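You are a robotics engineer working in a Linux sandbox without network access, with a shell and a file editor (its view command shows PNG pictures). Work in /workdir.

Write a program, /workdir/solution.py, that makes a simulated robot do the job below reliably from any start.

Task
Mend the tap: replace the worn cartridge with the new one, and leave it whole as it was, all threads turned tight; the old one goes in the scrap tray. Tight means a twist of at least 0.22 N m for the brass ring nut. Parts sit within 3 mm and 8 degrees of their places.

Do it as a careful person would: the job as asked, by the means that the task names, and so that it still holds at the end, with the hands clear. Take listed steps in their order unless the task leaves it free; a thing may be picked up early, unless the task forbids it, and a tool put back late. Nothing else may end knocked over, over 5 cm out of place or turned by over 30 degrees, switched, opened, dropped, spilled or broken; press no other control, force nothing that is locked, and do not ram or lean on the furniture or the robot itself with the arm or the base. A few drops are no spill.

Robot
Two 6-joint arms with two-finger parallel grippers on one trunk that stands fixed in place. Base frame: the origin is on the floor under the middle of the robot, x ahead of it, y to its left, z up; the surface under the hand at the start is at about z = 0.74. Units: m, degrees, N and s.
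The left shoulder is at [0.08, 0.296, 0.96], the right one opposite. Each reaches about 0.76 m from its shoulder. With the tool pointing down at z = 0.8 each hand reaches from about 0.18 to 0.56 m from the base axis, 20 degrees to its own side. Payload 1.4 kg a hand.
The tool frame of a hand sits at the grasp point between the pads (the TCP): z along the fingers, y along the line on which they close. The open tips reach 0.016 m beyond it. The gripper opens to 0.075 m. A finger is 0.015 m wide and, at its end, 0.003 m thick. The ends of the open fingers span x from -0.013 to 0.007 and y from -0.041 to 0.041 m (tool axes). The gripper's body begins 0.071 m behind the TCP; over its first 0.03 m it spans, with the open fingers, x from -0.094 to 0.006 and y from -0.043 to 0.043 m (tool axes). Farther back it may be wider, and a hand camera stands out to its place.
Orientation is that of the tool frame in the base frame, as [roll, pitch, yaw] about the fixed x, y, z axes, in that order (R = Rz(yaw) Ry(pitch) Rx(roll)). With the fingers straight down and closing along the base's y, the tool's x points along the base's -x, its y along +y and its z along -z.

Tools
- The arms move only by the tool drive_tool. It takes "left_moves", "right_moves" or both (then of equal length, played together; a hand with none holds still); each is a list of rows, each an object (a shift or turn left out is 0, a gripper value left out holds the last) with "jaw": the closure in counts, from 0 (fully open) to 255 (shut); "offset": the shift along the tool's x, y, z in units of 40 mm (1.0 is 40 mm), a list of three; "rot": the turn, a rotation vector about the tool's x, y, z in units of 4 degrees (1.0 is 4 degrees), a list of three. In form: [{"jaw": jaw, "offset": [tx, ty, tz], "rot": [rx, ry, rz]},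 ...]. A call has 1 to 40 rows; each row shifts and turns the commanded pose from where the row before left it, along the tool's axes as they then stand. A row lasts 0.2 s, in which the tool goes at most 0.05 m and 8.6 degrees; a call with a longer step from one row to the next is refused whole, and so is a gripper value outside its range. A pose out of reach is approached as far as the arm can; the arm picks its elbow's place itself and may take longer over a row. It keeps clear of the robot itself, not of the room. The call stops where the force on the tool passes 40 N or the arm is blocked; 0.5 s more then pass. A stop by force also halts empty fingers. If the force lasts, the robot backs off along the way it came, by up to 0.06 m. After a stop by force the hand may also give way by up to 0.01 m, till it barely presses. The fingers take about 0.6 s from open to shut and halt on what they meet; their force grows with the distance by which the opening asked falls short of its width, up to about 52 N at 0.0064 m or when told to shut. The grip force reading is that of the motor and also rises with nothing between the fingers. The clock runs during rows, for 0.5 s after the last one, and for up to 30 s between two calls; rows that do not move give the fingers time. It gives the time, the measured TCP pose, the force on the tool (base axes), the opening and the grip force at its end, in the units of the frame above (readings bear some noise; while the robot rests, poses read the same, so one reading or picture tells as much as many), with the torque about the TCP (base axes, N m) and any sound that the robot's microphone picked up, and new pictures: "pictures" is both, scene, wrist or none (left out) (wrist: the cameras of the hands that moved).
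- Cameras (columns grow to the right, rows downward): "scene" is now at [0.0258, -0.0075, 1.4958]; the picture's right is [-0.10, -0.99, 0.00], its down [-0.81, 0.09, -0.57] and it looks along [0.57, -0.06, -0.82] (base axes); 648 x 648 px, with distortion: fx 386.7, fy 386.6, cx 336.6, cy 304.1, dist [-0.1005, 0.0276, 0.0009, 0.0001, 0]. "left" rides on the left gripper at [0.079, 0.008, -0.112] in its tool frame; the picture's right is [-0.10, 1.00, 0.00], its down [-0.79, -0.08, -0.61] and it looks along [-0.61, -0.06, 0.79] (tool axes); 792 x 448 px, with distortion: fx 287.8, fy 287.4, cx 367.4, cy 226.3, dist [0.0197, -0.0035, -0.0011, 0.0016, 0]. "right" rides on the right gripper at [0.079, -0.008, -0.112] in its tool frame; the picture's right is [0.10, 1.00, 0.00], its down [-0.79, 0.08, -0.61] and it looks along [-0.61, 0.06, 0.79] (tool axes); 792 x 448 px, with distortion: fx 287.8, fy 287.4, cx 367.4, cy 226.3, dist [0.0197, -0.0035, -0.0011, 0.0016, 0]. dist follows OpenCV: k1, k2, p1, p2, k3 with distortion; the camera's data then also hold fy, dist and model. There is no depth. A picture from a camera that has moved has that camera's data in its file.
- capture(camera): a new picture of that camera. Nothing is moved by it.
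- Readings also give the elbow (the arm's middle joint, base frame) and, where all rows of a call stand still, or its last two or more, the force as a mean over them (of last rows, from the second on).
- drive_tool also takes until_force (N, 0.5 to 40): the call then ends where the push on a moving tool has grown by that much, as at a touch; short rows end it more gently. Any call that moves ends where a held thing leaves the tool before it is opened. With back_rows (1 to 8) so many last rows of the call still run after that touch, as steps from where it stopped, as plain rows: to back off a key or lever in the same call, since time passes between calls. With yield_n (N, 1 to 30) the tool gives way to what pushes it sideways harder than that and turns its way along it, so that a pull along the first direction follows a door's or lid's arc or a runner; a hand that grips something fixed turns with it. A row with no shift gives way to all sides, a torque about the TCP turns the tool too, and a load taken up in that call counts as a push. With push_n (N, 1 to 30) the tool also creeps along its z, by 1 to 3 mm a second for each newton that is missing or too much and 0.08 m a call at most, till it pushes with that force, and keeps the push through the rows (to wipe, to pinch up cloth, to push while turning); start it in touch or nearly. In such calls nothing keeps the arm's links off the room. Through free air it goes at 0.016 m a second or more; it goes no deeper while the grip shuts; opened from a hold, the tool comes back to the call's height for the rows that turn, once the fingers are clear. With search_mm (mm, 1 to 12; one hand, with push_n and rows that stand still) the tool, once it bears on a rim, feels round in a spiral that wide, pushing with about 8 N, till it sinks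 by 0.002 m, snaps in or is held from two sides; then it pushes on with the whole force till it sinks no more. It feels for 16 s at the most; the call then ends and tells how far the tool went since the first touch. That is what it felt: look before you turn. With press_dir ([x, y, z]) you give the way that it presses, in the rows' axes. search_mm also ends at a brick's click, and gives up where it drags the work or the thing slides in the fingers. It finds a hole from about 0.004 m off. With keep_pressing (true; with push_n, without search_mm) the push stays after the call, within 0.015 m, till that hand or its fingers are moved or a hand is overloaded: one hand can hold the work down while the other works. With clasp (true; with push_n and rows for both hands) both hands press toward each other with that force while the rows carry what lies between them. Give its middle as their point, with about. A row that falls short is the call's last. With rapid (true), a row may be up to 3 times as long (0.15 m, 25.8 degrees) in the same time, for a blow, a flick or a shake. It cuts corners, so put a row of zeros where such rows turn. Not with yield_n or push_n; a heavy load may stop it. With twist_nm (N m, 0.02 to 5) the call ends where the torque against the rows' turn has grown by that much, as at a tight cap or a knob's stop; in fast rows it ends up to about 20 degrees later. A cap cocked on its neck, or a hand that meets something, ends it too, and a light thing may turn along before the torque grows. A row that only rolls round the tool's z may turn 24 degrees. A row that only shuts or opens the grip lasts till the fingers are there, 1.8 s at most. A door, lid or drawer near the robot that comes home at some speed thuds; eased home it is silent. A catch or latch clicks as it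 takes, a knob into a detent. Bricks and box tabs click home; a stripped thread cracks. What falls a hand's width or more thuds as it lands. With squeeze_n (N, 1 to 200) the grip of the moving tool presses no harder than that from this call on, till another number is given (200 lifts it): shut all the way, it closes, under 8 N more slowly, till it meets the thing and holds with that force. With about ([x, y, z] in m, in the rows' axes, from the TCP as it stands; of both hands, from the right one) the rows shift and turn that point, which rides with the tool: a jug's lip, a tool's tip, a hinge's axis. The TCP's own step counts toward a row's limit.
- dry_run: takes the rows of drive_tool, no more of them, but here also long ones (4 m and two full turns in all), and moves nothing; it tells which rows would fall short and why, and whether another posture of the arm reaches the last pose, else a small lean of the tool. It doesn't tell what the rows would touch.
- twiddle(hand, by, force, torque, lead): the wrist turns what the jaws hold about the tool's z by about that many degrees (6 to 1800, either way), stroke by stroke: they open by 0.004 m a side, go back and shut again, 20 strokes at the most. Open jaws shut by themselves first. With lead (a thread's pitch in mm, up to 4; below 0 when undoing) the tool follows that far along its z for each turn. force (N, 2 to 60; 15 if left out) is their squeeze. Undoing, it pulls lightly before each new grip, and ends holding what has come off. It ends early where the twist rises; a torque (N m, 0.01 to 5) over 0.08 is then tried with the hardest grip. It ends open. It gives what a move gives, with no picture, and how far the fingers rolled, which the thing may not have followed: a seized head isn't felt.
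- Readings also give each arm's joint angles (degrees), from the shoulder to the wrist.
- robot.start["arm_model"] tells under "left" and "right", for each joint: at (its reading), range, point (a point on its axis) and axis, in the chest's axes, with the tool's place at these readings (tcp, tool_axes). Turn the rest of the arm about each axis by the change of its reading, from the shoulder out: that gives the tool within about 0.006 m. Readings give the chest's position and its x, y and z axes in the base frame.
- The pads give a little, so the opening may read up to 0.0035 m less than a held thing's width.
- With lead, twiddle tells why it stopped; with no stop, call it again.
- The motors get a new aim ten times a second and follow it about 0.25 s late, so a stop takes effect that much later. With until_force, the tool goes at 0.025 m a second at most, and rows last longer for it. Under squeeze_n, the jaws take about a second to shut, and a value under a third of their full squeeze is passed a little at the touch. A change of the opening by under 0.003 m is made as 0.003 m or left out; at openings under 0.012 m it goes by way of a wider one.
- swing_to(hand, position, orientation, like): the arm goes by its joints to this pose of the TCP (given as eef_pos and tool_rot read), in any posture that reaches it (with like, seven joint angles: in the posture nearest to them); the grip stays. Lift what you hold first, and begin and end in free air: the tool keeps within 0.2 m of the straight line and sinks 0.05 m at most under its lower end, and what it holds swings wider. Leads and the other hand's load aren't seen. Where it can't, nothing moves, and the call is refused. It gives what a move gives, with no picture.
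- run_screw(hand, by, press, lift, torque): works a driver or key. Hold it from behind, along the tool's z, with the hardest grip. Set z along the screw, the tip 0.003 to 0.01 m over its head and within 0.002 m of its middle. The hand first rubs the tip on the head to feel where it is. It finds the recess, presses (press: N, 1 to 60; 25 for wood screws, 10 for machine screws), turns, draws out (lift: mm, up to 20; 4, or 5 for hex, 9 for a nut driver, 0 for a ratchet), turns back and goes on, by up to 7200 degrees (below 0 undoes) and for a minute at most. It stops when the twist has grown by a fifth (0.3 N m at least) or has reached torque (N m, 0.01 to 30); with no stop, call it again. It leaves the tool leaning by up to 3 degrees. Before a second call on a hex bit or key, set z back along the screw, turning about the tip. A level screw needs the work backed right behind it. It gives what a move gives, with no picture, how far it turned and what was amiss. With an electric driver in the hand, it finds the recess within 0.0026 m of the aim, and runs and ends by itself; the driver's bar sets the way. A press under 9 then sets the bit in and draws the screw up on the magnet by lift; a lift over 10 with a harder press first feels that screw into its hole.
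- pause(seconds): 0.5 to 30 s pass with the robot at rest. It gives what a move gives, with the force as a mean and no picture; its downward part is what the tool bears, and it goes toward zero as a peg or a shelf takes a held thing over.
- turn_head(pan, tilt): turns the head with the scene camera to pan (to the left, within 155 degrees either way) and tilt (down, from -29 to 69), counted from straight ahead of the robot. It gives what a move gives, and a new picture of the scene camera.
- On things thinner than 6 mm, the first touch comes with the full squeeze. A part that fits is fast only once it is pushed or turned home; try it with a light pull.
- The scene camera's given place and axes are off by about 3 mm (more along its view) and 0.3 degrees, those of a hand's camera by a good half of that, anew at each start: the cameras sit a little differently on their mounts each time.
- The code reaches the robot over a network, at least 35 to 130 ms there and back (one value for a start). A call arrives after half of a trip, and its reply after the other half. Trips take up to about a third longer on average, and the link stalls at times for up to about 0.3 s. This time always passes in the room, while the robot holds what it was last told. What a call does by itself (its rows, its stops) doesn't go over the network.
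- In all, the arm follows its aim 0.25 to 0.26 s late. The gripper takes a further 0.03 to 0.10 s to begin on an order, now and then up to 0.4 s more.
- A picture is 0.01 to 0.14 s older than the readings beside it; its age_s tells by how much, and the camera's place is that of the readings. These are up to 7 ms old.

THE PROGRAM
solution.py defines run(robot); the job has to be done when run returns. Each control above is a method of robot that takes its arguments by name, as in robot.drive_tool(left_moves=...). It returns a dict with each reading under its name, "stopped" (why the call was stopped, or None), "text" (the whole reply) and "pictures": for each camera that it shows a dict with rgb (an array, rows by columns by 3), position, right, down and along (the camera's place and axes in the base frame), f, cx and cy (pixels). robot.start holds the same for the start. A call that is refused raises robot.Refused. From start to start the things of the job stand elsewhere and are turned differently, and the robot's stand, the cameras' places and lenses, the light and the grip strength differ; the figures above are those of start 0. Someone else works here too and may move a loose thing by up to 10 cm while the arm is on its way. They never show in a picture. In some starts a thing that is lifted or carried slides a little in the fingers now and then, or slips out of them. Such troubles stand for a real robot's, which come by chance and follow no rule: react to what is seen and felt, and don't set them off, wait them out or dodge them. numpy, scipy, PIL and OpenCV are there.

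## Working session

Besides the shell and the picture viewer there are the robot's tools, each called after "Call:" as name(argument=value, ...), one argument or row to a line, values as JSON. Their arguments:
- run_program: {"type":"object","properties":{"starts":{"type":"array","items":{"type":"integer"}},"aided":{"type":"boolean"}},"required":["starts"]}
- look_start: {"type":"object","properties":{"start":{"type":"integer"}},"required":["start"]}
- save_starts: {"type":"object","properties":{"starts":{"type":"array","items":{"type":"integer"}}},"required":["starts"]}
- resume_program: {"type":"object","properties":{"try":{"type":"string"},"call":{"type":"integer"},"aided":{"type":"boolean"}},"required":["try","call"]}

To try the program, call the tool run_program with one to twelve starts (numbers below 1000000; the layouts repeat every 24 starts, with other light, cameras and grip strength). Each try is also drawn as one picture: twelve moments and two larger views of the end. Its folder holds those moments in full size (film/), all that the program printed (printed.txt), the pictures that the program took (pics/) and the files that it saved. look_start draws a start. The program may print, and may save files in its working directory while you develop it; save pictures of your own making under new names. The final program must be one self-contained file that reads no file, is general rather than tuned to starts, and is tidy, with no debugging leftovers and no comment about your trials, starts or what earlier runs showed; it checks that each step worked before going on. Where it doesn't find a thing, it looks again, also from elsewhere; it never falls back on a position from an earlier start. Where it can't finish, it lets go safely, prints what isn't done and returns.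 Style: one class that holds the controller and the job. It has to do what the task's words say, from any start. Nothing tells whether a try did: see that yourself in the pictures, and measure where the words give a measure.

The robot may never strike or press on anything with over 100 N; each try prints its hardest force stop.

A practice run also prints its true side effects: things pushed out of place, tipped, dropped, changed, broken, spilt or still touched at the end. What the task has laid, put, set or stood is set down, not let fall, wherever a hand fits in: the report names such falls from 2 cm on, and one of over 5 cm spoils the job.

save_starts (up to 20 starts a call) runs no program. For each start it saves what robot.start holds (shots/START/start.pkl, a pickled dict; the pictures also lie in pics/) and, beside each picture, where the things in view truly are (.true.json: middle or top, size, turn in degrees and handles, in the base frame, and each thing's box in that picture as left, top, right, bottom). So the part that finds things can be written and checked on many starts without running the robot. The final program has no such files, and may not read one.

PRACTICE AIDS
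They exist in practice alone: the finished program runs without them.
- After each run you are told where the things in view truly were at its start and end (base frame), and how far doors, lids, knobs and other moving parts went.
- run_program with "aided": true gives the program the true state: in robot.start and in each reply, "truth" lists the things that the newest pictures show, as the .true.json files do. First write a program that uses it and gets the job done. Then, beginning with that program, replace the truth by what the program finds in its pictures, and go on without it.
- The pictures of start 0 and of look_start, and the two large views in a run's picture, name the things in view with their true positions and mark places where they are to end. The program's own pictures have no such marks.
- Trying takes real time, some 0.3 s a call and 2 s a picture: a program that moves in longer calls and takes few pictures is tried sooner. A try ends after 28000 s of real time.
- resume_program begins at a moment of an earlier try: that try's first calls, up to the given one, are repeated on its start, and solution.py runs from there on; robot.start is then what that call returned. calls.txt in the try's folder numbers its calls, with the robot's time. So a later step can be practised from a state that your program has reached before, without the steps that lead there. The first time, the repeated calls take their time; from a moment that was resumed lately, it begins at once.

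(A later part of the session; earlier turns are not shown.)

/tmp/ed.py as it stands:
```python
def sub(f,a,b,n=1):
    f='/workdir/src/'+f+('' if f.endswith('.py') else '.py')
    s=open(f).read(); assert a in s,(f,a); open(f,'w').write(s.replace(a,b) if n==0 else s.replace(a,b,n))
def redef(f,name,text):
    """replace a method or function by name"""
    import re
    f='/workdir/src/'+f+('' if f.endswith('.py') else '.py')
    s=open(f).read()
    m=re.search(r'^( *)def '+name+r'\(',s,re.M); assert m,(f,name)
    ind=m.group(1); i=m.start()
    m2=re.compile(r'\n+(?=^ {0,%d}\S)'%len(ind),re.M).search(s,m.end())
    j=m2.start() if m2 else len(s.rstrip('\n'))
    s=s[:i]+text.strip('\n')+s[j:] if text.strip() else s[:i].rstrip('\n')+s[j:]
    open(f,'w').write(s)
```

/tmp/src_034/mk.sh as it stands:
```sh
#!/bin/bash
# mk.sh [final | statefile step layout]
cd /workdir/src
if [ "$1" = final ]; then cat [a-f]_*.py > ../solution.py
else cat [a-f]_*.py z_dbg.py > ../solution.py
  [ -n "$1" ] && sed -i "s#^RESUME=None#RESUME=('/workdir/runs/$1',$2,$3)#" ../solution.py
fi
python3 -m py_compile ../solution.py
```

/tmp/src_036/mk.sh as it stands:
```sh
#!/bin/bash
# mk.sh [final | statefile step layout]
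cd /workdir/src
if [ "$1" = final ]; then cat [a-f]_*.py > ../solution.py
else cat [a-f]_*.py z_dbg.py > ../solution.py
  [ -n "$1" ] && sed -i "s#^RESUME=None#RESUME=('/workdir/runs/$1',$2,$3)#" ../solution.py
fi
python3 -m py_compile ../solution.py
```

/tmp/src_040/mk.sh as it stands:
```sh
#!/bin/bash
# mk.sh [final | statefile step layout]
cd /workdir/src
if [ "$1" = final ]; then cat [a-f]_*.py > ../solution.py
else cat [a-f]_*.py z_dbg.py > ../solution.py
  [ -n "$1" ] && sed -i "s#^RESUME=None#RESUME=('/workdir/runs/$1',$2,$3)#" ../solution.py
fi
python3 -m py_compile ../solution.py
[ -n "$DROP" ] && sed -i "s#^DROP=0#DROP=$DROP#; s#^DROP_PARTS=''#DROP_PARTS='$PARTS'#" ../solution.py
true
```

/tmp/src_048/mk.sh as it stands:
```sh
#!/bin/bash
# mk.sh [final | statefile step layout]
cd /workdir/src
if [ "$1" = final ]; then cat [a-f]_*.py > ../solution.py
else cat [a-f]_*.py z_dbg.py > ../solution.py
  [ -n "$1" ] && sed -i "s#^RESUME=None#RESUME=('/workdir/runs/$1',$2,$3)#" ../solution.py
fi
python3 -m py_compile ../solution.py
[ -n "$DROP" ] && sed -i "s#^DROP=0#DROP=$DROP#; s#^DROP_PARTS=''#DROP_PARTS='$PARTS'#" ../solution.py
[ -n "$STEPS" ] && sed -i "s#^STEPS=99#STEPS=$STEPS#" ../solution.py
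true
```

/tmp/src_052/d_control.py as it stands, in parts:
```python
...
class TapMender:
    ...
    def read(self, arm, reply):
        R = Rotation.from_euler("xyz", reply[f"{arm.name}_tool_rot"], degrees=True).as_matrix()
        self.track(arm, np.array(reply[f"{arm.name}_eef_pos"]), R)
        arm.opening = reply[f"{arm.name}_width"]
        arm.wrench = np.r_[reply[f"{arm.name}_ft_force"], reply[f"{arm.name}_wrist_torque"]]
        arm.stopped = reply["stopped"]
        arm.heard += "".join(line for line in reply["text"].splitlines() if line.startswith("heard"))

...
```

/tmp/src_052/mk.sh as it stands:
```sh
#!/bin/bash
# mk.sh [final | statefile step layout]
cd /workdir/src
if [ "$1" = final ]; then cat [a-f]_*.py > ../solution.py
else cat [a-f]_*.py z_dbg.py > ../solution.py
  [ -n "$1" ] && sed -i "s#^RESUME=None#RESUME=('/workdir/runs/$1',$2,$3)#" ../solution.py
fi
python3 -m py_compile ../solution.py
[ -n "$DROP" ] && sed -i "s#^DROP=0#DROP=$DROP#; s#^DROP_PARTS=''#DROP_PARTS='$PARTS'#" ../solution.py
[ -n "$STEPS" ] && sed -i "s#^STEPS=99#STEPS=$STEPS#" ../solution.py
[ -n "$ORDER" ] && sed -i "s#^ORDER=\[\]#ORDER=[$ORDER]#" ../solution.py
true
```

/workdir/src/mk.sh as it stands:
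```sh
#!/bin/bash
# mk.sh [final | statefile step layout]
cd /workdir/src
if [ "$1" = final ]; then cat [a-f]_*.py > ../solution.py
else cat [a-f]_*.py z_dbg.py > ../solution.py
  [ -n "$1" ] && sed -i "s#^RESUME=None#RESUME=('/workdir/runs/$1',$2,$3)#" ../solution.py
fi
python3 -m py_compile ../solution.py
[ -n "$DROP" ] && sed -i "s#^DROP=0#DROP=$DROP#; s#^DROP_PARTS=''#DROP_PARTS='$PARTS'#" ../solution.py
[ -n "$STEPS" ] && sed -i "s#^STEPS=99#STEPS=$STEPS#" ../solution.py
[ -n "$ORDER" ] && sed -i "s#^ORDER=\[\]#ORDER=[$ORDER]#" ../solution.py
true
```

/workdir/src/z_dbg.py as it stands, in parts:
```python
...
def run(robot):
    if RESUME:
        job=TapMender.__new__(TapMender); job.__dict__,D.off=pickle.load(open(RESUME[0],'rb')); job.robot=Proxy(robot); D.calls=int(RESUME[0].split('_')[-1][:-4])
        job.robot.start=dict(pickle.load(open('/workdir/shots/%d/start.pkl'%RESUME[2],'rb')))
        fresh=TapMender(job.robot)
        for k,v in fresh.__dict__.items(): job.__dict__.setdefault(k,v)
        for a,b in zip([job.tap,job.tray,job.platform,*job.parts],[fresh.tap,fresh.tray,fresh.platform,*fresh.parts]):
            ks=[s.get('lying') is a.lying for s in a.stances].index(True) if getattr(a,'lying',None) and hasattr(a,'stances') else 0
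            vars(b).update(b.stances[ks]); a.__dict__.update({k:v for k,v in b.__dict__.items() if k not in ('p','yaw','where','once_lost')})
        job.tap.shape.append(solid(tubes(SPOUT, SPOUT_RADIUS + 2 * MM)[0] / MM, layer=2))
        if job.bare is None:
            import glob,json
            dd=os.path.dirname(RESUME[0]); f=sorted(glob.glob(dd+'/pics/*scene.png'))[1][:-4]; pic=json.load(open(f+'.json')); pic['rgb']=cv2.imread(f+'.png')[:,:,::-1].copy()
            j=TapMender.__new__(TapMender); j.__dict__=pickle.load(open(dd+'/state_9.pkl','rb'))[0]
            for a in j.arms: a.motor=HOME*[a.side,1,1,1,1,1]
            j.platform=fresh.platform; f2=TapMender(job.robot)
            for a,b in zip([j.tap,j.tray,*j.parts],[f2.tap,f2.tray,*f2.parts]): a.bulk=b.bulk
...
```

Call:
resume_program(
  try="039_start66",
  call=217,
  aided=true,
)

```text
start 66: the program crashed; ended at 302 s after 3 calls; force stops 0; side effects: none; picture: runs/057_start66/film.png
truly, at the start (base frame, m): new cartridge middle [0.539, 0.038, 0.773], turned 75.0 degrees; chrome dome middle [0.49, 0.35, 0.832], turned -90.0 degrees; tap lever middle [0.49, 0.318, 0.871], turned -90.0 degrees; scrap tray top [0.378, -0.091, 0.744], turned -92.0 degrees; 60 mm tile wedge middle [0.305, -0.26, 0.746], turned -99.0 degrees; scrap tray middle [0.378, -0.091, 0.755], turned -92.0 degrees
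truly, at the end (base frame, m): new cartridge middle [0.655, 0.317, 0.757], turned 90.0 degrees; brass ring nut middle [0.274, 0.582, 0.753], turned -85.0 degrees; chrome dome middle [0.385, 0.178, 0.757], turned 178.0 degrees; worn cartridge middle [0.378, -0.092, 0.777], turned -80.0 degrees; scrap tray top [0.378, -0.091, 0.744], turned -92.0 degrees; leaflet middle [0.846, 0.144, 0.873], turned -92.0 degrees
Traceback (most recent call last):
  File "solution.py", line 1880, in run
    if len(RESUME)>3: job.attempt('recovering',job.recover)
                      ~~~~~~~~~~~^^^^^^^^^^^^^^^^^^^^^^^^^^
  File "solution.py", line 1721, in attempt
    method(*arguments)
    ~~~~~~^^^^^^^^^^^^
  File "solution.py", line 1823, in g
    try: r=f(self,*a,**k)
           ~^^^^^^^^^^^^^
  File "solution.py", line 1645, in recover
    self.retrieve_all()
    ~~~~~~~~~~~~~~~~~^^
  File "solution.py", line 1641, in retrieve_all
    self.retrieve(item)
    ~~~~~~~~~~~~~^^^^^^
  File "solution.py", line 1823, in g
    try: r=f(self,*a,**k)
           ~^^^^^^^^^^^^^
  File "solution.py", line 1658, in retrieve
    self.find(arm, item)
    ~~~~~~~~~^^^^^^^^^^^
  File "solution.py", line 1823, in g
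    try: r=f(self,*a,**k)
           ~^^^^^^^^^^^^^
  File "solution.py", line 1134, in find
    if (in_view := seen(arm, item.p, 0.13)) or sought(arm, item.p):
                   ~~~~^^^^^^^^^^^^^^^^^^^
  File "solution.py", line 1127, in seen
    return self.sight_thing(view, item, near, radius, arm)
           ~~~~~~~~~~~~~~~~^^^^^^^^^^^^^^^^^^^^^^^^^^^^^^^
  File "solution.py", line 1823, in g
    try: r=f(self,*a,**k)
           ~^^^^^^^^^^^^^
  File "solution.py", line 900, in sight_thing
    item.once_lost |= item.where == "lost"
    ^^^^^^^^^^^^^^
AttributeError: 'types.SimpleNamespace' object has no attribute 'once_lost'
```

```bash
cd /workdir; src/lg 057_start66 | cut -c1-170 | head -60
```

```text
> recover() #217 t0
  rise(left,0.168) #218 t301.6 l p[12.6 -56. 232.6] h-7 tl9.9,-0.7 w58.1 F[-4.8 -1. -3.6] Tz-0.02
  rise(right,0.168) #219 t302.4 r p[-462.3 -920. 263.] h-96 tl10.2,0.3 w75.0 F[-0.5 -0.4 -0.2] Tz-0.01
  > retrieve(new cartridge) #219 t302.4
    > find(left,new cartridge) #219 t302.4
```

```bash
cd /workdir; python3 - <<'E'
exec(open('/tmp/ed.py').read())
sub('z_dbg.py',"if k not in ('p','yaw','where','once_lost')})","if k not in ('p','yaw','where','once_lost')}); vars(a).setdefault('once_lost',False)")
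E
STEPS=1 src/mk.sh 039_start66/state_217.pkl 5 18,1
```

```text
(no output)
```

Call:
resume_program(
  try="039_start66",
  call=217,
  aided=true,
)

```text
start 66: the program ran to its end; ended at 448 s after 138 calls; force stops 0; side effects: none; picture: runs/058_start66/film.png
truly, at the start (base frame, m): new cartridge middle [0.539, 0.038, 0.773], turned 75.0 degrees; chrome dome middle [0.49, 0.35, 0.832], turned -90.0 degrees; tap lever middle [0.49, 0.318, 0.871], turned -90.0 degrees; scrap tray top [0.378, -0.091, 0.744], turned -92.0 degrees; 60 mm tile wedge middle [0.305, -0.26, 0.746], turned -99.0 degrees; scrap tray middle [0.378, -0.091, 0.755], turned -92.0 degrees
truly, at the end (base frame, m): new cartridge middle [0.488, 0.35, 0.838], turned -90.0 degrees; brass ring nut middle [0.274, 0.582, 0.753], turned -85.0 degrees; chrome dome middle [0.385, 0.178, 0.757], turned 178.0 degrees; tap lever middle [0.377, 0.507, 0.757], turned 30.0 degrees; worn cartridge middle [0.378, -0.092, 0.777], turned -80.0 degrees; scrap tray top [0.378, -0.091, 0.744], turned -92.0 degrees; leaflet middle [0.846, 0.144, 0.873], turned -92.0 degrees
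#230 Setback while recovering: no grip suits the new cartridge
#355 The tap is mended.
```

```bash
cd /workdir; src/lg 058_start66 | cut -c1-170 | head -60
```

```text
> recover() #217 t0
  rise(left,0.168) #218 t301.6 l p[12.6 -56. 232.6] h-7 tl9.9,-0.7 w58.1 F[-4.7 -1. -3.6] Tz-0.02
  rise(right,0.168) #219 t302.4 r p[-462.3 -920. 263.] h-96 tl10.2,0.3 w75.0 F[-0.5 -0.4 -0.2] Tz-0.01
  > retrieve(new cartridge) #219 t302.4
    > find(left,new cartridge) #219 t302.4
      sight_thing(new cartridge,0.13,left) pic 1 True [..] [157.6 -35.5 0.] 1 LYING1 ERR [-6.4 -2.5 9.] yaw 0.6 tilt 0.0/90
    > stand_up(new cartridge) #220 t302.4
      > pick(left,new cartridge) #220 t302.4
      > pick(left,new cartridge) #220 t302.4
      > pick(left,new cartridge) #220 t302.4
      > pick(left,new cartridge) #220 t302.4
      > pick(left,new cartridge) #220 t302.4
      > shove(new cartridge) #220 t302.4
        travel(left,0.015) #221 t307.2 l p[152.1 -86.8 102.1] h50 tl44.4,-0.5 w14.5 F[-1.1 1.3 2.6] Tz-0.04
        sight_thing(new cartridge,0,left) pic 2 True [(48, 0.79)] [158.4 -37.9 0.] 4 LYING1 ERR [-5.6 -4.9 9.] yaw 4.0 tilt 0.0/90
        settle(left,0.002) False #225 t310.1 l p[152.3 -88. 64.] h50 tl45.2,-0.4 w14.5 F[2. -0.6 -1.8] Tz0.00
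        sight_thing(new cartridge,0,left) pic 3 True [(44, 0.72)] [157.2 -37. 0.] 2 LYING1 ERR [-6.8 -4. 9.] yaw 2.5 tilt 0.0/90
        settle(left,0.002) True #227 t311.4 l p[151.4 -88.1 23.6] h50 tl44.9,-0.3 w14.5 F[2.9 -2.1 0.5] Tz0.04
        rise(left,0.109) #230 t317.1 l p[150.9 -43.6 105.5] h50 tl44.9,0.2 w14.5 F[-4.7 0.9 -2.3] Tz-0.01
PRINT Setback while recovering: no grip suits the new cartridge
> recover() #230 t317.1
  rise(left,0.168) #232 t319.5 l p[151.6 -44.5 169.] h50 tl45.3,-0.4 w57.9 F[-1.4 0.5 -1.8] Tz-0.05
  rise(right,0.168) #233 t320.2 r p[-462.3 -920. 263.] h-96 tl10.2,0.3 w75.0 F[0.3 -1.3 0.3] Tz0.02
  > retrieve(new cartridge) #233 t320.2
    > find(left,new cartridge) #233 t320.2
      sight_thing(new cartridge,0.13,left) pic 4 True [..] [165. 4. 0.] -31 LYING1 ERR [-6.1 -0.5 9.] yaw -0.7 tilt 0.0/90
    > stand_up(new cartridge) #234 t320.2
      > pick(left,new cartridge) #234 t320.2
        travel(left,0.058) #235 t325.2 l p[165.6 8.2 108.5] h-30 tl36.6,1.0 w57.9 F[-3.6 -1.5 0.1] Tz0.08
        > find(left,new cartridge) #235 t325.2
          sight_tap(left) pic 5 False [(1, 0.5)] x [0.2 -1.5 0.7 -0.2 0. -0.] p [165.6 8.2 109.]
          sight_thing(new cartridge,0.13,left) pic 5 True [..] [165.6 5.2 0.] -30 LYING1 ERR [-5.5 0.7 9.] yaw -0.2 tilt 0.0/90
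        settle(left,0.0025) True #237 t327.1 l p[162.5 8.9 57.6] h-30 tl34.7,0.3 w57.9 F[-8.5 -1.7 0.3] Tz0.05
        sight_thing(new cartridge,0,left) pic 6 True [(46, 0.72)] [165.6 5.7 0.] -30 LYING1 ERR [-5.6 1.2 9.] yaw -0.3 tilt 0.0/90
        settle(left,0.0015) False #243 t331.7 l p[165.5 8.8 24.3] h-30 tl35.5,0.3 w57.9 F[1.6 0.8 0.3] Tz-0.07
        sight_thing(new cartridge,0,left) pic 7 True [(31, 0.44)] [166.1 5.2 0.] -30 LYING1 ERR [-5. 0.7 9.] yaw -0.3 tilt 0.0/90
        settle(left) False #249 t335.9 l p[163.8 6. 24.5] h-30 tl35.2,-0.0 w57.9 F[5.3 1.6 -1.] Tz0.01
        grasp(left,new cartridge) #250 t337.1 l p[163.7 5.8 24.2] h-30 tl35.2,-0.1 w33.7 F[1.4 0.7 -0.1] Tz0.03
        rise(left,0.0974) #251 t338.6 l p[159.4 5.3 88.9] h-30 tl34.6,-0.5 w33.7 F[6.2 0.9 -2.7] Tz0.00
        sight_held(left) pic 8 True [(26, 0.46), (26, 0.46)] hold [13.6 0.2 21.3] x [-1. 0.8 -1.1 -0.1 0. 0.2] ERR [-6.1 2.3 9.9] yaw 0.9 tilt 0.7/91
      > park(left,left,180) #252 t338.6
         carry zmax 176 room 35
        travel(left) #253 t343.9 l p[-139.1 37.2 103.1] h110 tl35.1,-0.3 w33.7 F[-2.5 0.4 1.4] Tz-0.05
        sight_held(left) pic 9 True [(26, 0.47), (8, 0.13)] hold [13.5 0.2 21.5] x [1.9 -3.3 -10.8 -0.3 1.1 -1.6] ERR [4.3 -5.8 8.4] yaw 0.8 tilt 0.1/91
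        is_bare(left) True #254 t343.9 l p[-139.7 37.1 102.7] h110 tl35.1,-0.1 w33.7 F[-2.5 0.4 1.4] Tz-0.05
        > set_down(left,110) #254 t343.9
          settle(left,0.002) True #256 t346.2 l p[-141. 38.3 35.6] h110 tl35.3,-0.0 w33.7 F[1.3 0.3 -1.] Tz-0.02
           follow #257 t346.9 l p[-138.9 37.9 31.3] h110 tl35.0,-0.2 w33.7 F[-1.6 0.1 1.4] Tz0.00
           follow #258 t347.7 l p[-140.7 38.6 26.] h110 tl35.1,0.3 w33.7 F[2. -1.2 -0.6] Tz0.02
           follow #259 t348.5 l p[-138.3 39.5 23.9] h110 tl35.0,-0.5 w33.7 F[-2.5 0.6 4.1] Tz0.01
           follow #260 t349.2 l p[-138. 40.6 23.6] h110 tl35.7,-0.8 w33.7 F[-0.6 0.5 5.4] Tz-0.01
           follow #261 t350.0 l p[-137.9 40.7 23.2] h110 tl35.8,-0.6 w33.7 F[-1. -0.5 8.1] Tz0.02
          sink(left) False #261 t350.0 l p[-137.9 40.7 23.2] h110 tl35.8,-0.6 w33.7 F[-1. -0.5 8.1] Tz0.02
          release(left,table) #263 t351.7 l p[-137.7 40.8 23.6] h110 tl35.8,-0.7 w57.6 F[-1.1 0.2 1.] Tz-0.01
          rise(left,0.1) #264 t353.3 l p[-138. 40.5 100.7] h110 tl35.6,-0.9 w57.6 F[-1.4 -0.5 -2.6] Tz0.06
      > pick(left,new cartridge) #264 t353.3
        travel(left,0.058) #265 t360.3 l p[-140.9 49.1 95.8] h-70 tl44.7,-0.5 w57.6 F[-1.9 -3.5 0.1] Tz0.03
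        > find(left,new cartridge) #265 t360.3
          sight_tap(left) pic 10 True [(122, 0.87)] x [-4.2 2.6 -2.1 -0.5 1.4 -0.2] p [-139.1 46.1 96.7]
          sight_thing(new cartridge,0.13,left) pic 10 True [..] [-139.1 39.2 0.] 109 LYING1 ERR [3.6 -7.8 9.] yaw 0.4 tilt 0.0/90
```

```bash
cd /workdir; src/mk.sh; cp -r src /tmp/src_058; grep -n "^RESUME\|^ORDER\|^STEPS\|^DROP" solution.py
```

```text
1753:DROP=0
1754:DROP_PARTS=''
1857:RESUME=None
1858:STEPS=99
1859:ORDER=[]
```

Call:
run_program(
  starts=[108,109,110,111,112,113,114,115,116,117,118,119],
  aided=true,
)

```text
start 108: the program ran to its end; ended at 546 s after 407 calls; force stops 0; side effects: none; picture: runs/059_start108/film.png
truly, at the start (base frame, m): new cartridge middle [0.488, 0.003, 0.773], turned -64.0 degrees; chrome dome middle [0.49, 0.3, 0.832], turned -90.0 degrees; tap lever middle [0.49, 0.268, 0.871], turned -90.0 degrees; scrap tray top [0.534, -0.126, 0.744], turned 87.0 degrees; 60 mm tile wedge middle [0.305, -0.31, 0.746], turned -99.0 degrees; scrap tray middle [0.534, -0.126, 0.755], turned 87.0 degrees
truly, at the end (base frame, m): new cartridge middle [0.488, 0.3, 0.838], turned -91.0 degrees; brass ring nut middle [0.49, 0.3, 0.83], turned -36.0 degrees; chrome dome middle [0.49, 0.3, 0.832], turned -112.0 degrees; tap lever middle [0.49, 0.268, 0.871], turned -91.0 degrees; worn cartridge middle [0.543, -0.118, 0.777], turned -131.0 degrees; scrap tray top [0.534, -0.126, 0.744], turned 87.0 degrees; 60 mm tile wedge middle [0.305, -0.31, 0.746], turned -99.0 degrees
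#407 The tap is mended.

start 109: the program ran to its end; ended at 580 s after 437 calls; force stops 0; side effects: none; picture: runs/059_start109/film.png
truly, at the start (base frame, m): new cartridge middle [0.477, 0.08, 0.773], turned 104.0 degrees; chrome dome middle [0.49, 0.35, 0.832], turned -90.0 degrees; tap lever middle [0.49, 0.318, 0.871], turned -90.0 degrees; scrap tray top [0.583, -0.059, 0.744], turned -81.0 degrees; 60 mm tile wedge middle [0.305, -0.26, 0.746], turned -99.0 degrees; scrap tray middle [0.583, -0.059, 0.755], turned -81.0 degrees
truly, at the end (base frame, m): new cartridge middle [0.488, 0.349, 0.838], turned -90.0 degrees; brass ring nut middle [0.49, 0.35, 0.83], turned -40.0 degrees; chrome dome middle [0.49, 0.35, 0.832], turned -122.0 degrees; tap lever middle [0.49, 0.318, 0.871], turned -90.0 degrees; worn cartridge middle [0.591, -0.078, 0.777], turned 162.0 degrees; scrap tray top [0.583, -0.059, 0.744], turned -81.0 degrees
#437 The tap is mended.

start 110: the program ran to its end; ended at 648 s after 464 calls; force stops 0; side effects: none; picture: runs/059_start110/film.png
truly, at the start (base frame, m): new cartridge middle [0.542, -0.054, 0.773], turned 64.0 degrees; chrome dome middle [0.49, 0.2, 0.832], turned -90.0 degrees; tap lever middle [0.49, 0.167, 0.871], turned -90.0 degrees; scrap tray top [0.603, -0.209, 0.744], turned -4.0 degrees; 60 mm tile wedge middle [0.305, -0.41, 0.746], turned -99.0 degrees
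truly, at the end (base frame, m): new cartridge middle [0.488, 0.199, 0.838], turned -90.0 degrees; brass ring nut middle [0.49, 0.2, 0.83], turned -50.0 degrees; chrome dome middle [0.49, 0.2, 0.832], turned -79.0 degrees; tap lever middle [0.49, 0.167, 0.871], turned -90.0 degrees; worn cartridge middle [0.582, -0.206, 0.777], turned 170.0 degrees; scrap tray top [0.603, -0.209, 0.744], turned -4.0 degrees; 60 mm tile wedge middle [0.305, -0.41, 0.746], turned -99.0 degrees
#464 The tap is mended.

start 111: the program ran to its end; ended at 560 s after 420 calls; force stops 0; side effects: none; picture: runs/059_start111/film.png
truly, at the start (base frame, m): new cartridge middle [0.386, 0.489, 0.773], turned 79.0 degrees; chrome dome middle [0.276, 0.559, 0.832], turned -45.0 degrees; tap lever middle [0.299, 0.536, 0.871], turned -45.0 degrees; scrap tray top [0.58, 0.129, 0.744], turned -53.0 degrees; 60 mm tile wedge middle [0.576, -0.004, 0.746], turned -54.0 degrees
truly, at the end (base frame, m): new cartridge middle [0.275, 0.557, 0.838], turned -46.0 degrees; chrome dome middle [0.276, 0.559, 0.832], turned -66.0 degrees; tap lever middle [0.299, 0.536, 0.871], turned -44.0 degrees; worn cartridge middle [0.572, 0.144, 0.777], turned -115.0 degrees; scrap tray top [0.58, 0.129, 0.744], turned -53.0 degrees
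#420 The tap is mended.

start 112: the program ran to its end; ended at 689 s after 493 calls; force stops 0; side effects: none; picture: runs/059_start112/film.png
truly, at the start (base frame, m): new cartridge middle [0.475, -0.171, 0.773], turned -64.0 degrees; chrome dome middle [0.49, 0.25, 0.832], turned -90.0 degrees; tap lever middle [0.49, 0.217, 0.871], turned -90.0 degrees; scrap tray top [0.442, -0.299, 0.744], turned -80.0 degrees; scrap tray middle [0.442, -0.299, 0.755], turned -80.0 degrees; 60 mm tile wedge middle [0.305, -0.36, 0.746], turned -99.0 degrees
truly, at the end (base frame, m): new cartridge middle [0.489, 0.249, 0.838], turned -91.0 degrees; brass ring nut middle [0.49, 0.25, 0.83], turned -30.0 degrees; chrome dome middle [0.49, 0.25, 0.832], turned -91.0 degrees; tap lever middle [0.49, 0.217, 0.871], turned -91.0 degrees; worn cartridge middle [0.442, -0.296, 0.777], turned 159.0 degrees; scrap tray top [0.442, -0.299, 0.744], turned -80.0 degrees; 60 mm tile wedge middle [0.305, -0.36, 0.746], turned -99.0 degrees
#493 The tap is mended.

start 113: the program ran to its end; ended at 648 s after 474 calls; force stops 0; side effects: none; picture: runs/059_start113/film.png
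truly, at the start (base frame, m): new cartridge middle [0.459, 0.117, 0.773], turned 130.0 degrees; chrome dome middle [0.49, 0.25, 0.832], turned -90.0 degrees; tap lever middle [0.49, 0.218, 0.871], turned -90.0 degrees; scrap tray top [0.577, -0.311, 0.744], turned -61.0 degrees; 60 mm tile wedge middle [0.305, -0.36, 0.746], turned -99.0 degrees; scrap tray middle [0.577, -0.311, 0.755], turned -61.0 degrees
truly, at the end (base frame, m): new cartridge middle [0.489, 0.249, 0.838], turned -90.0 degrees; brass ring nut middle [0.49, 0.25, 0.83], turned -19.0 degrees; chrome dome middle [0.49, 0.25, 0.832], turned -58.0 degrees; tap lever middle [0.49, 0.217, 0.871], turned -90.0 degrees; worn cartridge middle [0.577, -0.311, 0.777], turned -130.0 degrees; scrap tray top [0.577, -0.311, 0.744], turned -61.0 degrees; 60 mm tile wedge middle [0.305, -0.36, 0.746], turned -99.0 degrees
#474 The tap is mended.

start 114: the program ran to its end; ended at 581 s after 419 calls; force stops 0; side effects: none; picture: runs/059_start114/film.png
truly, at the start (base frame, m): new cartridge middle [0.539, 0.038, 0.773], turned 75.0 degrees; chrome dome middle [0.49, 0.35, 0.832], turned -90.0 degrees; tap lever middle [0.49, 0.318, 0.871], turned -90.0 degrees; scrap tray top [0.378, -0.091, 0.744], turned -92.0 degrees; 60 mm tile wedge middle [0.305, -0.26, 0.746], turned -99.0 degrees; scrap tray middle [0.378, -0.091, 0.755], turned -92.0 degrees
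truly, at the end (base frame, m): new cartridge middle [0.488, 0.35, 0.838], turned -90.0 degrees; chrome dome middle [0.49, 0.35, 0.832], turned -111.0 degrees; tap lever middle [0.49, 0.318, 0.871], turned -90.0 degrees; worn cartridge middle [0.379, -0.093, 0.777], turned -70.0 degrees; scrap tray top [0.378, -0.091, 0.744], turned -92.0 degrees
#419 The tap is mended.

start 115: the program ran to its end; ended at 597 s after 427 calls; force stops 0; side effects: none; picture: runs/059_start115/film.png
truly, at the start (base frame, m): new cartridge middle [0.542, 0.05, 0.773], turned 124.0 degrees; chrome dome middle [0.49, 0.25, 0.832], turned -90.0 degrees; tap lever middle [0.49, 0.218, 0.871], turned -90.0 degrees; scrap tray top [0.609, -0.251, 0.744], turned -106.0 degrees; 60 mm tile wedge middle [0.305, -0.36, 0.746], turned -99.0 degrees; scrap tray middle [0.609, -0.251, 0.755], turned -106.0 degrees
truly, at the end (base frame, m): new cartridge middle [0.488, 0.249, 0.838], turned -91.0 degrees; brass ring nut middle [0.49, 0.25, 0.83], turned -29.0 degrees; chrome dome middle [0.49, 0.25, 0.832], turned -69.0 degrees; tap lever middle [0.49, 0.217, 0.871], turned -90.0 degrees; worn cartridge middle [0.615, -0.25, 0.777], turned 156.0 degrees; scrap tray top [0.609, -0.251, 0.744], turned -106.0 degrees; 60 mm tile wedge middle [0.305, -0.36, 0.746], turned -99.0 degrees
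#427 The tap is mended.

start 116: the program ran to its end; ended at 553 s after 386 calls; force stops 0; side effects: none; picture: runs/059_start116/film.png
truly, at the start (base frame, m): new cartridge middle [0.545, -0.018, 0.773], turned 57.0 degrees; chrome dome middle [0.49, 0.2, 0.832], turned -90.0 degrees; tap lever middle [0.49, 0.168, 0.871], turned -90.0 degrees; scrap tray top [0.301, 0.016, 0.744], turned -97.0 degrees; 60 mm tile wedge middle [0.305, -0.41, 0.746], turned -99.0 degrees; scrap tray middle [0.301, 0.016, 0.755], turned -97.0 degrees
truly, at the end (base frame, m): new cartridge middle [0.488, 0.2, 0.838], turned -90.0 degrees; brass ring nut middle [0.49, 0.2, 0.83], turned 31.0 degrees; chrome dome middle [0.49, 0.2, 0.832], turned -65.0 degrees; tap lever middle [0.49, 0.168, 0.871], turned -90.0 degrees; worn cartridge middle [0.3, 0.019, 0.777], turned -130.0 degrees; scrap tray top [0.301, 0.016, 0.744], turned -97.0 degrees; 60 mm tile wedge middle [0.305, -0.41, 0.746], turned -99.0 degrees
#21 Setback while taking the lever off: the lever slipped out of the fingers
#386 The tap is mended.

start 117: the program ran to its end; ended at 566 s after 420 calls; force stops 0; side effects: none; picture: runs/059_start117/film.png
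truly, at the start (base frame, m): new cartridge middle [0.487, 0.017, 0.773], turned -98.0 degrees; chrome dome middle [0.49, 0.25, 0.832], turned -90.0 degrees; tap lever middle [0.49, 0.218, 0.871], turned -90.0 degrees; scrap tray top [0.396, -0.169, 0.744], turned -13.0 degrees; 60 mm tile wedge middle [0.305, -0.36, 0.746], turned -99.0 degrees; scrap tray middle [0.396, -0.169, 0.755], turned -13.0 degrees
truly, at the end (base frame, m): new cartridge middle [0.488, 0.25, 0.838], turned -91.0 degrees; brass ring nut middle [0.49, 0.25, 0.83], turned -29.0 degrees; chrome dome middle [0.49, 0.25, 0.832], turned -130.0 degrees; tap lever middle [0.49, 0.218, 0.871], turned -90.0 degrees; worn cartridge middle [0.395, -0.168, 0.777], turned 170.0 degrees; scrap tray top [0.396, -0.169, 0.744], turned -13.0 degrees; 60 mm tile wedge middle [0.305, -0.36, 0.746], turned -99.0 degrees
#420 The tap is mended.

start 118: the program ran to its end; ended at 901 s after 723 calls; force stops 0; side effects: none; picture: runs/059_start118/film.png
truly, at the start (base frame, m): new cartridge middle [0.492, 0.086, 0.773], turned 7.0 degrees; chrome dome middle [0.54, 0.25, 0.832], turned -90.0 degrees; tap lever middle [0.54, 0.218, 0.871], turned -90.0 degrees; scrap tray top [0.436, -0.231, 0.744], turned -83.0 degrees; scrap tray middle [0.436, -0.231, 0.755], turned -83.0 degrees; 60 mm tile wedge middle [0.355, -0.36, 0.746], turned -99.0 degrees
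truly, at the end (base frame, m): new cartridge middle [0.538, 0.25, 0.838], turned -90.0 degrees; brass ring nut middle [0.54, 0.25, 0.83], turned -85.0 degrees; chrome dome middle [0.54, 0.25, 0.832], turned -140.0 degrees; tap lever middle [0.54, 0.218, 0.871], turned -90.0 degrees; worn cartridge middle [0.439, -0.23, 0.777], turned 109.0 degrees; scrap tray top [0.436, -0.231, 0.744], turned -83.0 degrees
#200 Setback while scrapping the worn cartridge: the worn cartridge slipped out of the fingers
#552 Setback while fitting the lever: the fingers missed the lever
#568 Setback while fitting the lever: the lever is no longer where it was
#587 Setback while fitting the lever: no grip suits the lever
#672 Setback while fitting the lever: the lever slipped out of the fingers
#723 The tap is mended.

start 119: the program ran to its end; ended at 649 s after 481 calls; force stops 0; side effects: none; picture: runs/059_start119/film.png
truly, at the start (base frame, m): new cartridge middle [0.432, -0.103, 0.773], turned 17.0 degrees; chrome dome middle [0.49, 0.25, 0.832], turned -90.0 degrees; tap lever middle [0.49, 0.218, 0.871], turned -90.0 degrees; scrap tray top [0.57, -0.168, 0.744], turned 61.0 degrees; 60 mm tile wedge middle [0.305, -0.36, 0.746], turned -99.0 degrees; scrap tray middle [0.57, -0.168, 0.755], turned 61.0 degrees
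truly, at the end (base frame, m): new cartridge middle [0.488, 0.25, 0.838], turned -91.0 degrees; brass ring nut middle [0.49, 0.25, 0.83], turned -31.0 degrees; chrome dome middle [0.49, 0.25, 0.832], turned -79.0 degrees; tap lever middle [0.49, 0.218, 0.871], turned -90.0 degrees; worn cartridge middle [0.573, -0.17, 0.777], turned -70.0 degrees; scrap tray top [0.57, -0.168, 0.744], turned 61.0 degrees; 60 mm tile wedge middle [0.305, -0.36, 0.746], turned -99.0 degrees
#481 The tap is mended.
```

```bash
cd /workdir; src/lg 059_start118 'put_on(lever)' 75 | cut -c1-175; src/lg 059_start118 'take_off(lever)' 30 | grep -E "park|release|set_down|sink" | cut -c1-150
```

```text
> put_on(lever) #473 t614.5
  > pick(left,lever) #473 t614.5
    travel(left,0.065) #474 t618.9 l p[-137.2 145.1 97.8] h10 tl5.0,0.1 w65.0 F[-0.5 -1.5 2.1] Tz-0.07
    > find(left,lever) #474 t618.9
      sight_thing(lever,0.13,left) pic 86 True [..] [-138.5 144.2 0.] 9 ERR [-0.4 1.9 0.] yaw -1.1 tilt 0.0/0
    settle(left,0.0025) True #476 t620.5 l p[-136.9 144.9 58.4] h10 tl4.9,-0.1 w65.0 F[-2.2 0.6 1.6] Tz0.02
    sight_thing(lever,0,left) pic 87 True [(65, 0.9)] [-138.7 143.9 0.] 9 ERR [-0.7 1.5 0.] yaw -0.7 tilt 0.0/0
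    settle(left,0.0015) False #482 t624.8 l p[-138.5 144.5 18.9] h10 tl5.4,0.2 w65.0 F[-2.4 0.1 1.5] Tz-0.05
    sight_thing(lever,0,left) pic 88 True [(69, 0.87)] [-140.4 144.5 0.] 9 ERR [-2.4 2.1 0.] yaw -0.7 tilt 0.0/0
    settle(left) True #484 t625.7 l p[-139.7 144.4 19.6] h10 tl4.9,-0.2 w65.0 F[-2.4 -1.9 0.8] Tz0.00
    grasp(left,lever) #485 t627.0 l p[-139.7 144.8 20.] h10 tl4.9,-0.4 w41.0 F[-1.8 -0.8 0.1] Tz-0.02
    rise(left,0.0951) #486 t628.6 l p[-140.8 144.5 92.] h10 tl4.5,-0.4 w41.0 F[-2. -0.4 -4.3] Tz0.03
    sight_held(left) pic 89 True [(51, 0.8), (51, 0.8)] hold [1.9 0.6 20.4] x [0.7 0.8 -1. -0. 0.2 -0.7] ERR [-0.1 1.8 1.1] yaw -0.3 tilt 0.6/1
  > offer(lever,0.122) #487 t628.6
     carry zmax 196 room 23
    travel(left,None) #488 t632.4 l p[0.8 -0.7 173.7] h-89 tl5.3,-0.5 w40.9 F[-4.6 0.7 -2.] Tz0.07
    sight_held(left) pic 90 True [(43, 0.68), (42, 0.68)] hold [-1.3 1.1 25.8] x [1.1 -4. -5.4 1.1 -0.1 -3.1] ERR [1.5 -2.6 -1.2] yaw 0.0 tilt 0.7/4
    sight_tap(left) pic 90 True [(90, 0.74)] x [0.6 -1.2 0.4 -0.1 -0.1 -0.1] p [-0. 0.3 173.]
     held at [0.9 -3.3 147.4] ERR [1.2 -1.7 -1.6] yaw 0.2 tilt 0.8/4
    settle(left,0.002) True #492 t634.8 l p[-1.3 5.3 164.1] h-86 tl6.0,-0.4 w40.9 F[10.6 -0.9 1.9] Tz-0.02
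    > align() #492 t634.8
      settle(left,0.0007) False #496 t638.0 l p[-3.5 5.1 157.4] h-87 tl5.6,-1.1 w40.9 F[-11.2 1.7 -4.] Tz-0.06
      sight_held(left) pic 91 True [(51, 0.81), (53, 0.84)] hold [-1.5 1.3 26.1] x [1.5 -4.3 -5.9 1.1 -0.1 -3.4] ERR [1.9 -1.1 -1.8] yaw -0.4 tilt 0.6/3
      sight_tap(left) pic 91 True [(98, 0.75)] x [0.1 1.6 0.2 0.2 0. 0.1] p [-3.3 5.4 158.]
       held at [-2.2 1.4 132.1] ERR [1.8 -2.1 -1.9] yaw -0.6 tilt 0.5/3
      settle(left,0.0007) False #501 t641.3 l p[-0.4 4.3 165.9] h-86 tl5.9,-0.0 w40.9 F[0.9 -0.4 -0.8] Tz-0.06
      sight_held(left) pic 92 True [(51, 0.81), (52, 0.83)] hold [-1.9 0.8 26.6] x [1.2 -5. -6.4 0.7 -0.2 -3.2] ERR [1.5 -3.6 -2.4] yaw 0.1 tilt 0.6/3
      sight_tap(left) pic 92 True [(109, 0.86)] x [0.5 -0.9 -0.2 -0.1 -0.1 -0.] p [-1. 4.9 166.]
       held at [0.1 0.4 139.8] ERR [1.1 -3.1 -2.2] yaw 0.1 tilt 0.5/3
      settle(left,0.0007) False #506 t644.4 l p[0.1 4.5 160.9] h-87 tl5.4,-0.5 w40.9 F[-6.1 1.4 -2.] Tz-0.07
      sight_held(left) pic 93 True [(52, 0.83), (53, 0.84)] hold [-1.8 0.6 26.5] x [0.9 -4.8 -6.3 0.8 -0.2 -3.] ERR [1.3 -3.1 -2.4] yaw -0.2 tilt 0.4/3
      sight_tap(left) pic 93 True [(105, 0.81)] x [-0.4 -0. -0.3 -0. 0.1 -0.] p [-0.2 4.7 161.]
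       held at [0.5 0.4 134.8] ERR [1.5 -3.1 -2.2] yaw -0.2 tilt 0.4/3
    sink(left) False #512 t648.3 l p[-0.5 4.2 149.9] h-87 tl5.8,-0.3 w40.9 F[-4.7 2.3 0.7] Tz-0.02
    wiggle() #513 t653.6 l p[-1.2 3.1 149.2] h-87 tl6.1,-0.7 w40.9 F[-2.5 0.7 2.7] Tz-0.09
    sink(left) True #515 t655.1 l p[-1.1 4.1 149.] h-87 tl5.8,-0.6 w40.9 F[-1.2 -0.4 5.5] Tz-0.08
  sink(left) False #517 t656.6 l p[-0.7 4.4 148.8] h-87 tl5.7,-0.5 w40.9 F[4.7 -0.5 9.9] Tz0.00
  push(left,10) #518 t658.0 l p[-1.8 3.4 148.1] h-87 tl6.0,-0.9 w40.9 F[-8.1 1.3 5.9] Tz0.06
  push(left,15) #519 t659.1 l p[-1.3 2.5 147.1] h-87 tl6.3,-0.8 w40.9 F[4. -0.4 15.] Tz0.02
  push(left,19) #520 t660.3 l p[-2. 1.5 145.9] h-87 tl6.7,-0.8 w40.9 F[-2.7 0.2 16.6] Tz0.07
  push(left,23) #521 t661.5 l p[-2.3 0.7 144.7] h-87 tl7.2,-0.9 w40.9 F[-0.4 0.8 21.3] Tz0.00
  push(left,27) #522 t662.6 l p[-3.6 1.4 141.9] h-86 tl7.6,-1.4 w41.0 F[3.2 0.4 25.6] Tz0.03
  release(left,tap) #524 t665.0 l p[-1.2 4.3 147.3] h-86 tl7.4,-0.5 w64.9 F[-0.1 0.9 0.5] Tz0.00
  > press_on_top(lever) #524 t665.0
    rise(left,0.168) #525 t665.9 l p[-2.5 3.4 169.6] h-86 tl7.8,-0.4 w64.9 F[-3.9 0.6 -1.5] Tz-0.01
    travel(left,0.008) #526 t667.9 l p[0.4 -1.1 172.4] h-90 tl4.8,0.5 w7.4 F[-2.3 0.2 0.6] Tz0.02
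    sight_tap(left) pic 94 True [(102, 0.79)] x [0.5 -0.7 -0.3 -0. -0. -0.2] p [-0.4 -0.5 172.5]
    settle(left,0.001) True #527 t667.9 l p[-0.4 -0.5 172.5] h-90 tl4.7,0.5 w7.4 F[-2.3 0.2 0.6] Tz0.02
    sight_tap(left) pic 95 True [(104, 0.81)] x [-0.1 -0.1 -0.3 0. 0. -0.] p [-0.3 -0.5 172.7]
    settle(left,0.001) True #528 t667.9 l p[-0.3 -0.5 172.7] h-90 tl4.7,0.5 w7.4 F[-2.3 0.2 0.6] Tz0.02
    sight_tap(left) pic 96 True [(101, 0.78)] x [-0. -0.1 -0.1 0. 0. -0.] p [-0.4 -0.4 172.8]
    settle(left,0.001) True #529 t667.9 l p[-0.4 -0.4 172.8] h-90 tl4.7,0.5 w7.4 F[-2.3 0.2 0.6] Tz0.02
    sight_tap(left) pic 97 True [(104, 0.81)] x [-0.2 0.2 -0.4 0.1 0.1 0.] p [-0.4 -0.5 172.1]
    sink(left) True #536 t672.8 l p[2.3 -1.1 151.8] h-90 tl5.2,0.6 w7.4 F[3.4 -1.4 -0.3] Tz0.05
    push(left,10) #537 t673.9 l p[-1.2 -3.1 143.8] h-90 tl5.8,-0.8 w7.4 F[-6.4 0.5 4.9] Tz0.00
    push(left,15) #538 t675.1 l p[-0.8 -3.5 142.2] h-90 tl5.9,-0.8 w7.4 F[3.2 -0.3 15.1] Tz0.03
    push(left,19) #539 t676.2 l p[-0.5 -3.6 140.9] h-90 tl5.9,-0.9 w7.4 F[1.9 -1.5 19.3] Tz0.02
    push(left,23) #540 t677.4 l p[-0.8 -3.8 139.9] h-90 tl5.9,-1.4 w7.4 F[-3. 0.5 20.4] Tz-0.01
    push(left,27) #541 t678.5 l p[-1.9 -3.9 137.4] h-90 tl5.9,-1.9 w7.4 F[1.2 0. 25.8] Tz-0.02
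    rise(left,0.168) #544 t684.2 l p[-2.7 -5.3 128.7] h-90 tl6.5,0.6 w8.8 F[-8.4 1.9 -6.4] Tz0.02
  > take_off(lever) #545 t685.8
    travel(left,0.065) #546 t689.2 l p[-4.5 -1.2 186.6] h-90 tl5.1,-0.3 w64.9 F[-1.2 0.7 1.6] Tz0.03
    sight_tap(left) pic 98 True [(99, 0.79)] x [0.6 0.1 0. 0.1 -0.1 -0.] p [-5. 0.2 186.3]
    settle(left,0.001) True #548 t690.6 l p[-0.6 -0.8 134.1] h-90 tl5.0,-0.1 w64.9 F[4.9 -0.5 1.4] Tz0.00
    sight_tap(left) pic 99 True [(90, 0.67)] x [0.1 -0.2 -0. -0. -0. -0.] p [-0.9 -0.5 133.5]
    sight_tap(left) pic 100 True [(94, 0.67)] x [-0.7 0.2 -0.4 0. 0.1 0.] p [-2.5 0.4 130.9]
    height_over_seat(lever,0.4) inf [..] #552 t693.2 l p[-2.5 0.4 130.9] h-90 tl4.6,-0.6 w64.6 F[-6.2 1.3 -1.2] Tz0.02
PRINT Setback while fitting the lever: the fingers missed the lever
> recover() #552 t693.2
  rise(left,0.168) #554 t695.3 l p[-4.3 0.4 168.4] h-90 tl4.7,-1.0 w64.6 F[-8.8 1.7 -1.9] Tz-0.02
  rise(right,0.168) #555 t696.0 r p[-509.3 -805.1 263.3] h-91 tl8.9,-1.5 w57.6 F[-0.2 -0.2 -0.3] Tz0.07
  > retrieve(lever) #555 t696.0
    travel(left,0.075) #556 t697.8 l p[0.2 -1.3 172.9] h-90 tl5.3,0.9 w74.6 F[-0.1 0. 1.2] Tz0.00
    sight_tap(left) pic 101 True [(102, 0.8)] x [0.4 -0.5 -0.6 -0. -0. -0.] p [-0.2 -0.5 173.1]
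    sight_tap(left) pic 102 True [(103, 0.8)] x [-0. -0.1 -0.2 0. 0. 0.] p [-0.2 -0.4 173.2]
  > park(left,left) #31 t41.9
    > set_down(left,9.38) #33 t46.0
      sink(left) False #41 t52.8 l p[-137.1 145.5 18.8] h10 tl5.2,-0.0 w41.0 F[3.2 1.8 8.] Tz0.04
      release(left,table) #43 t54.5 l p[-137.2 145.5 19.6] h10 tl5.2,-0.0 w65.0 F[-1.4 -0.3 1.3] Tz0.02
```

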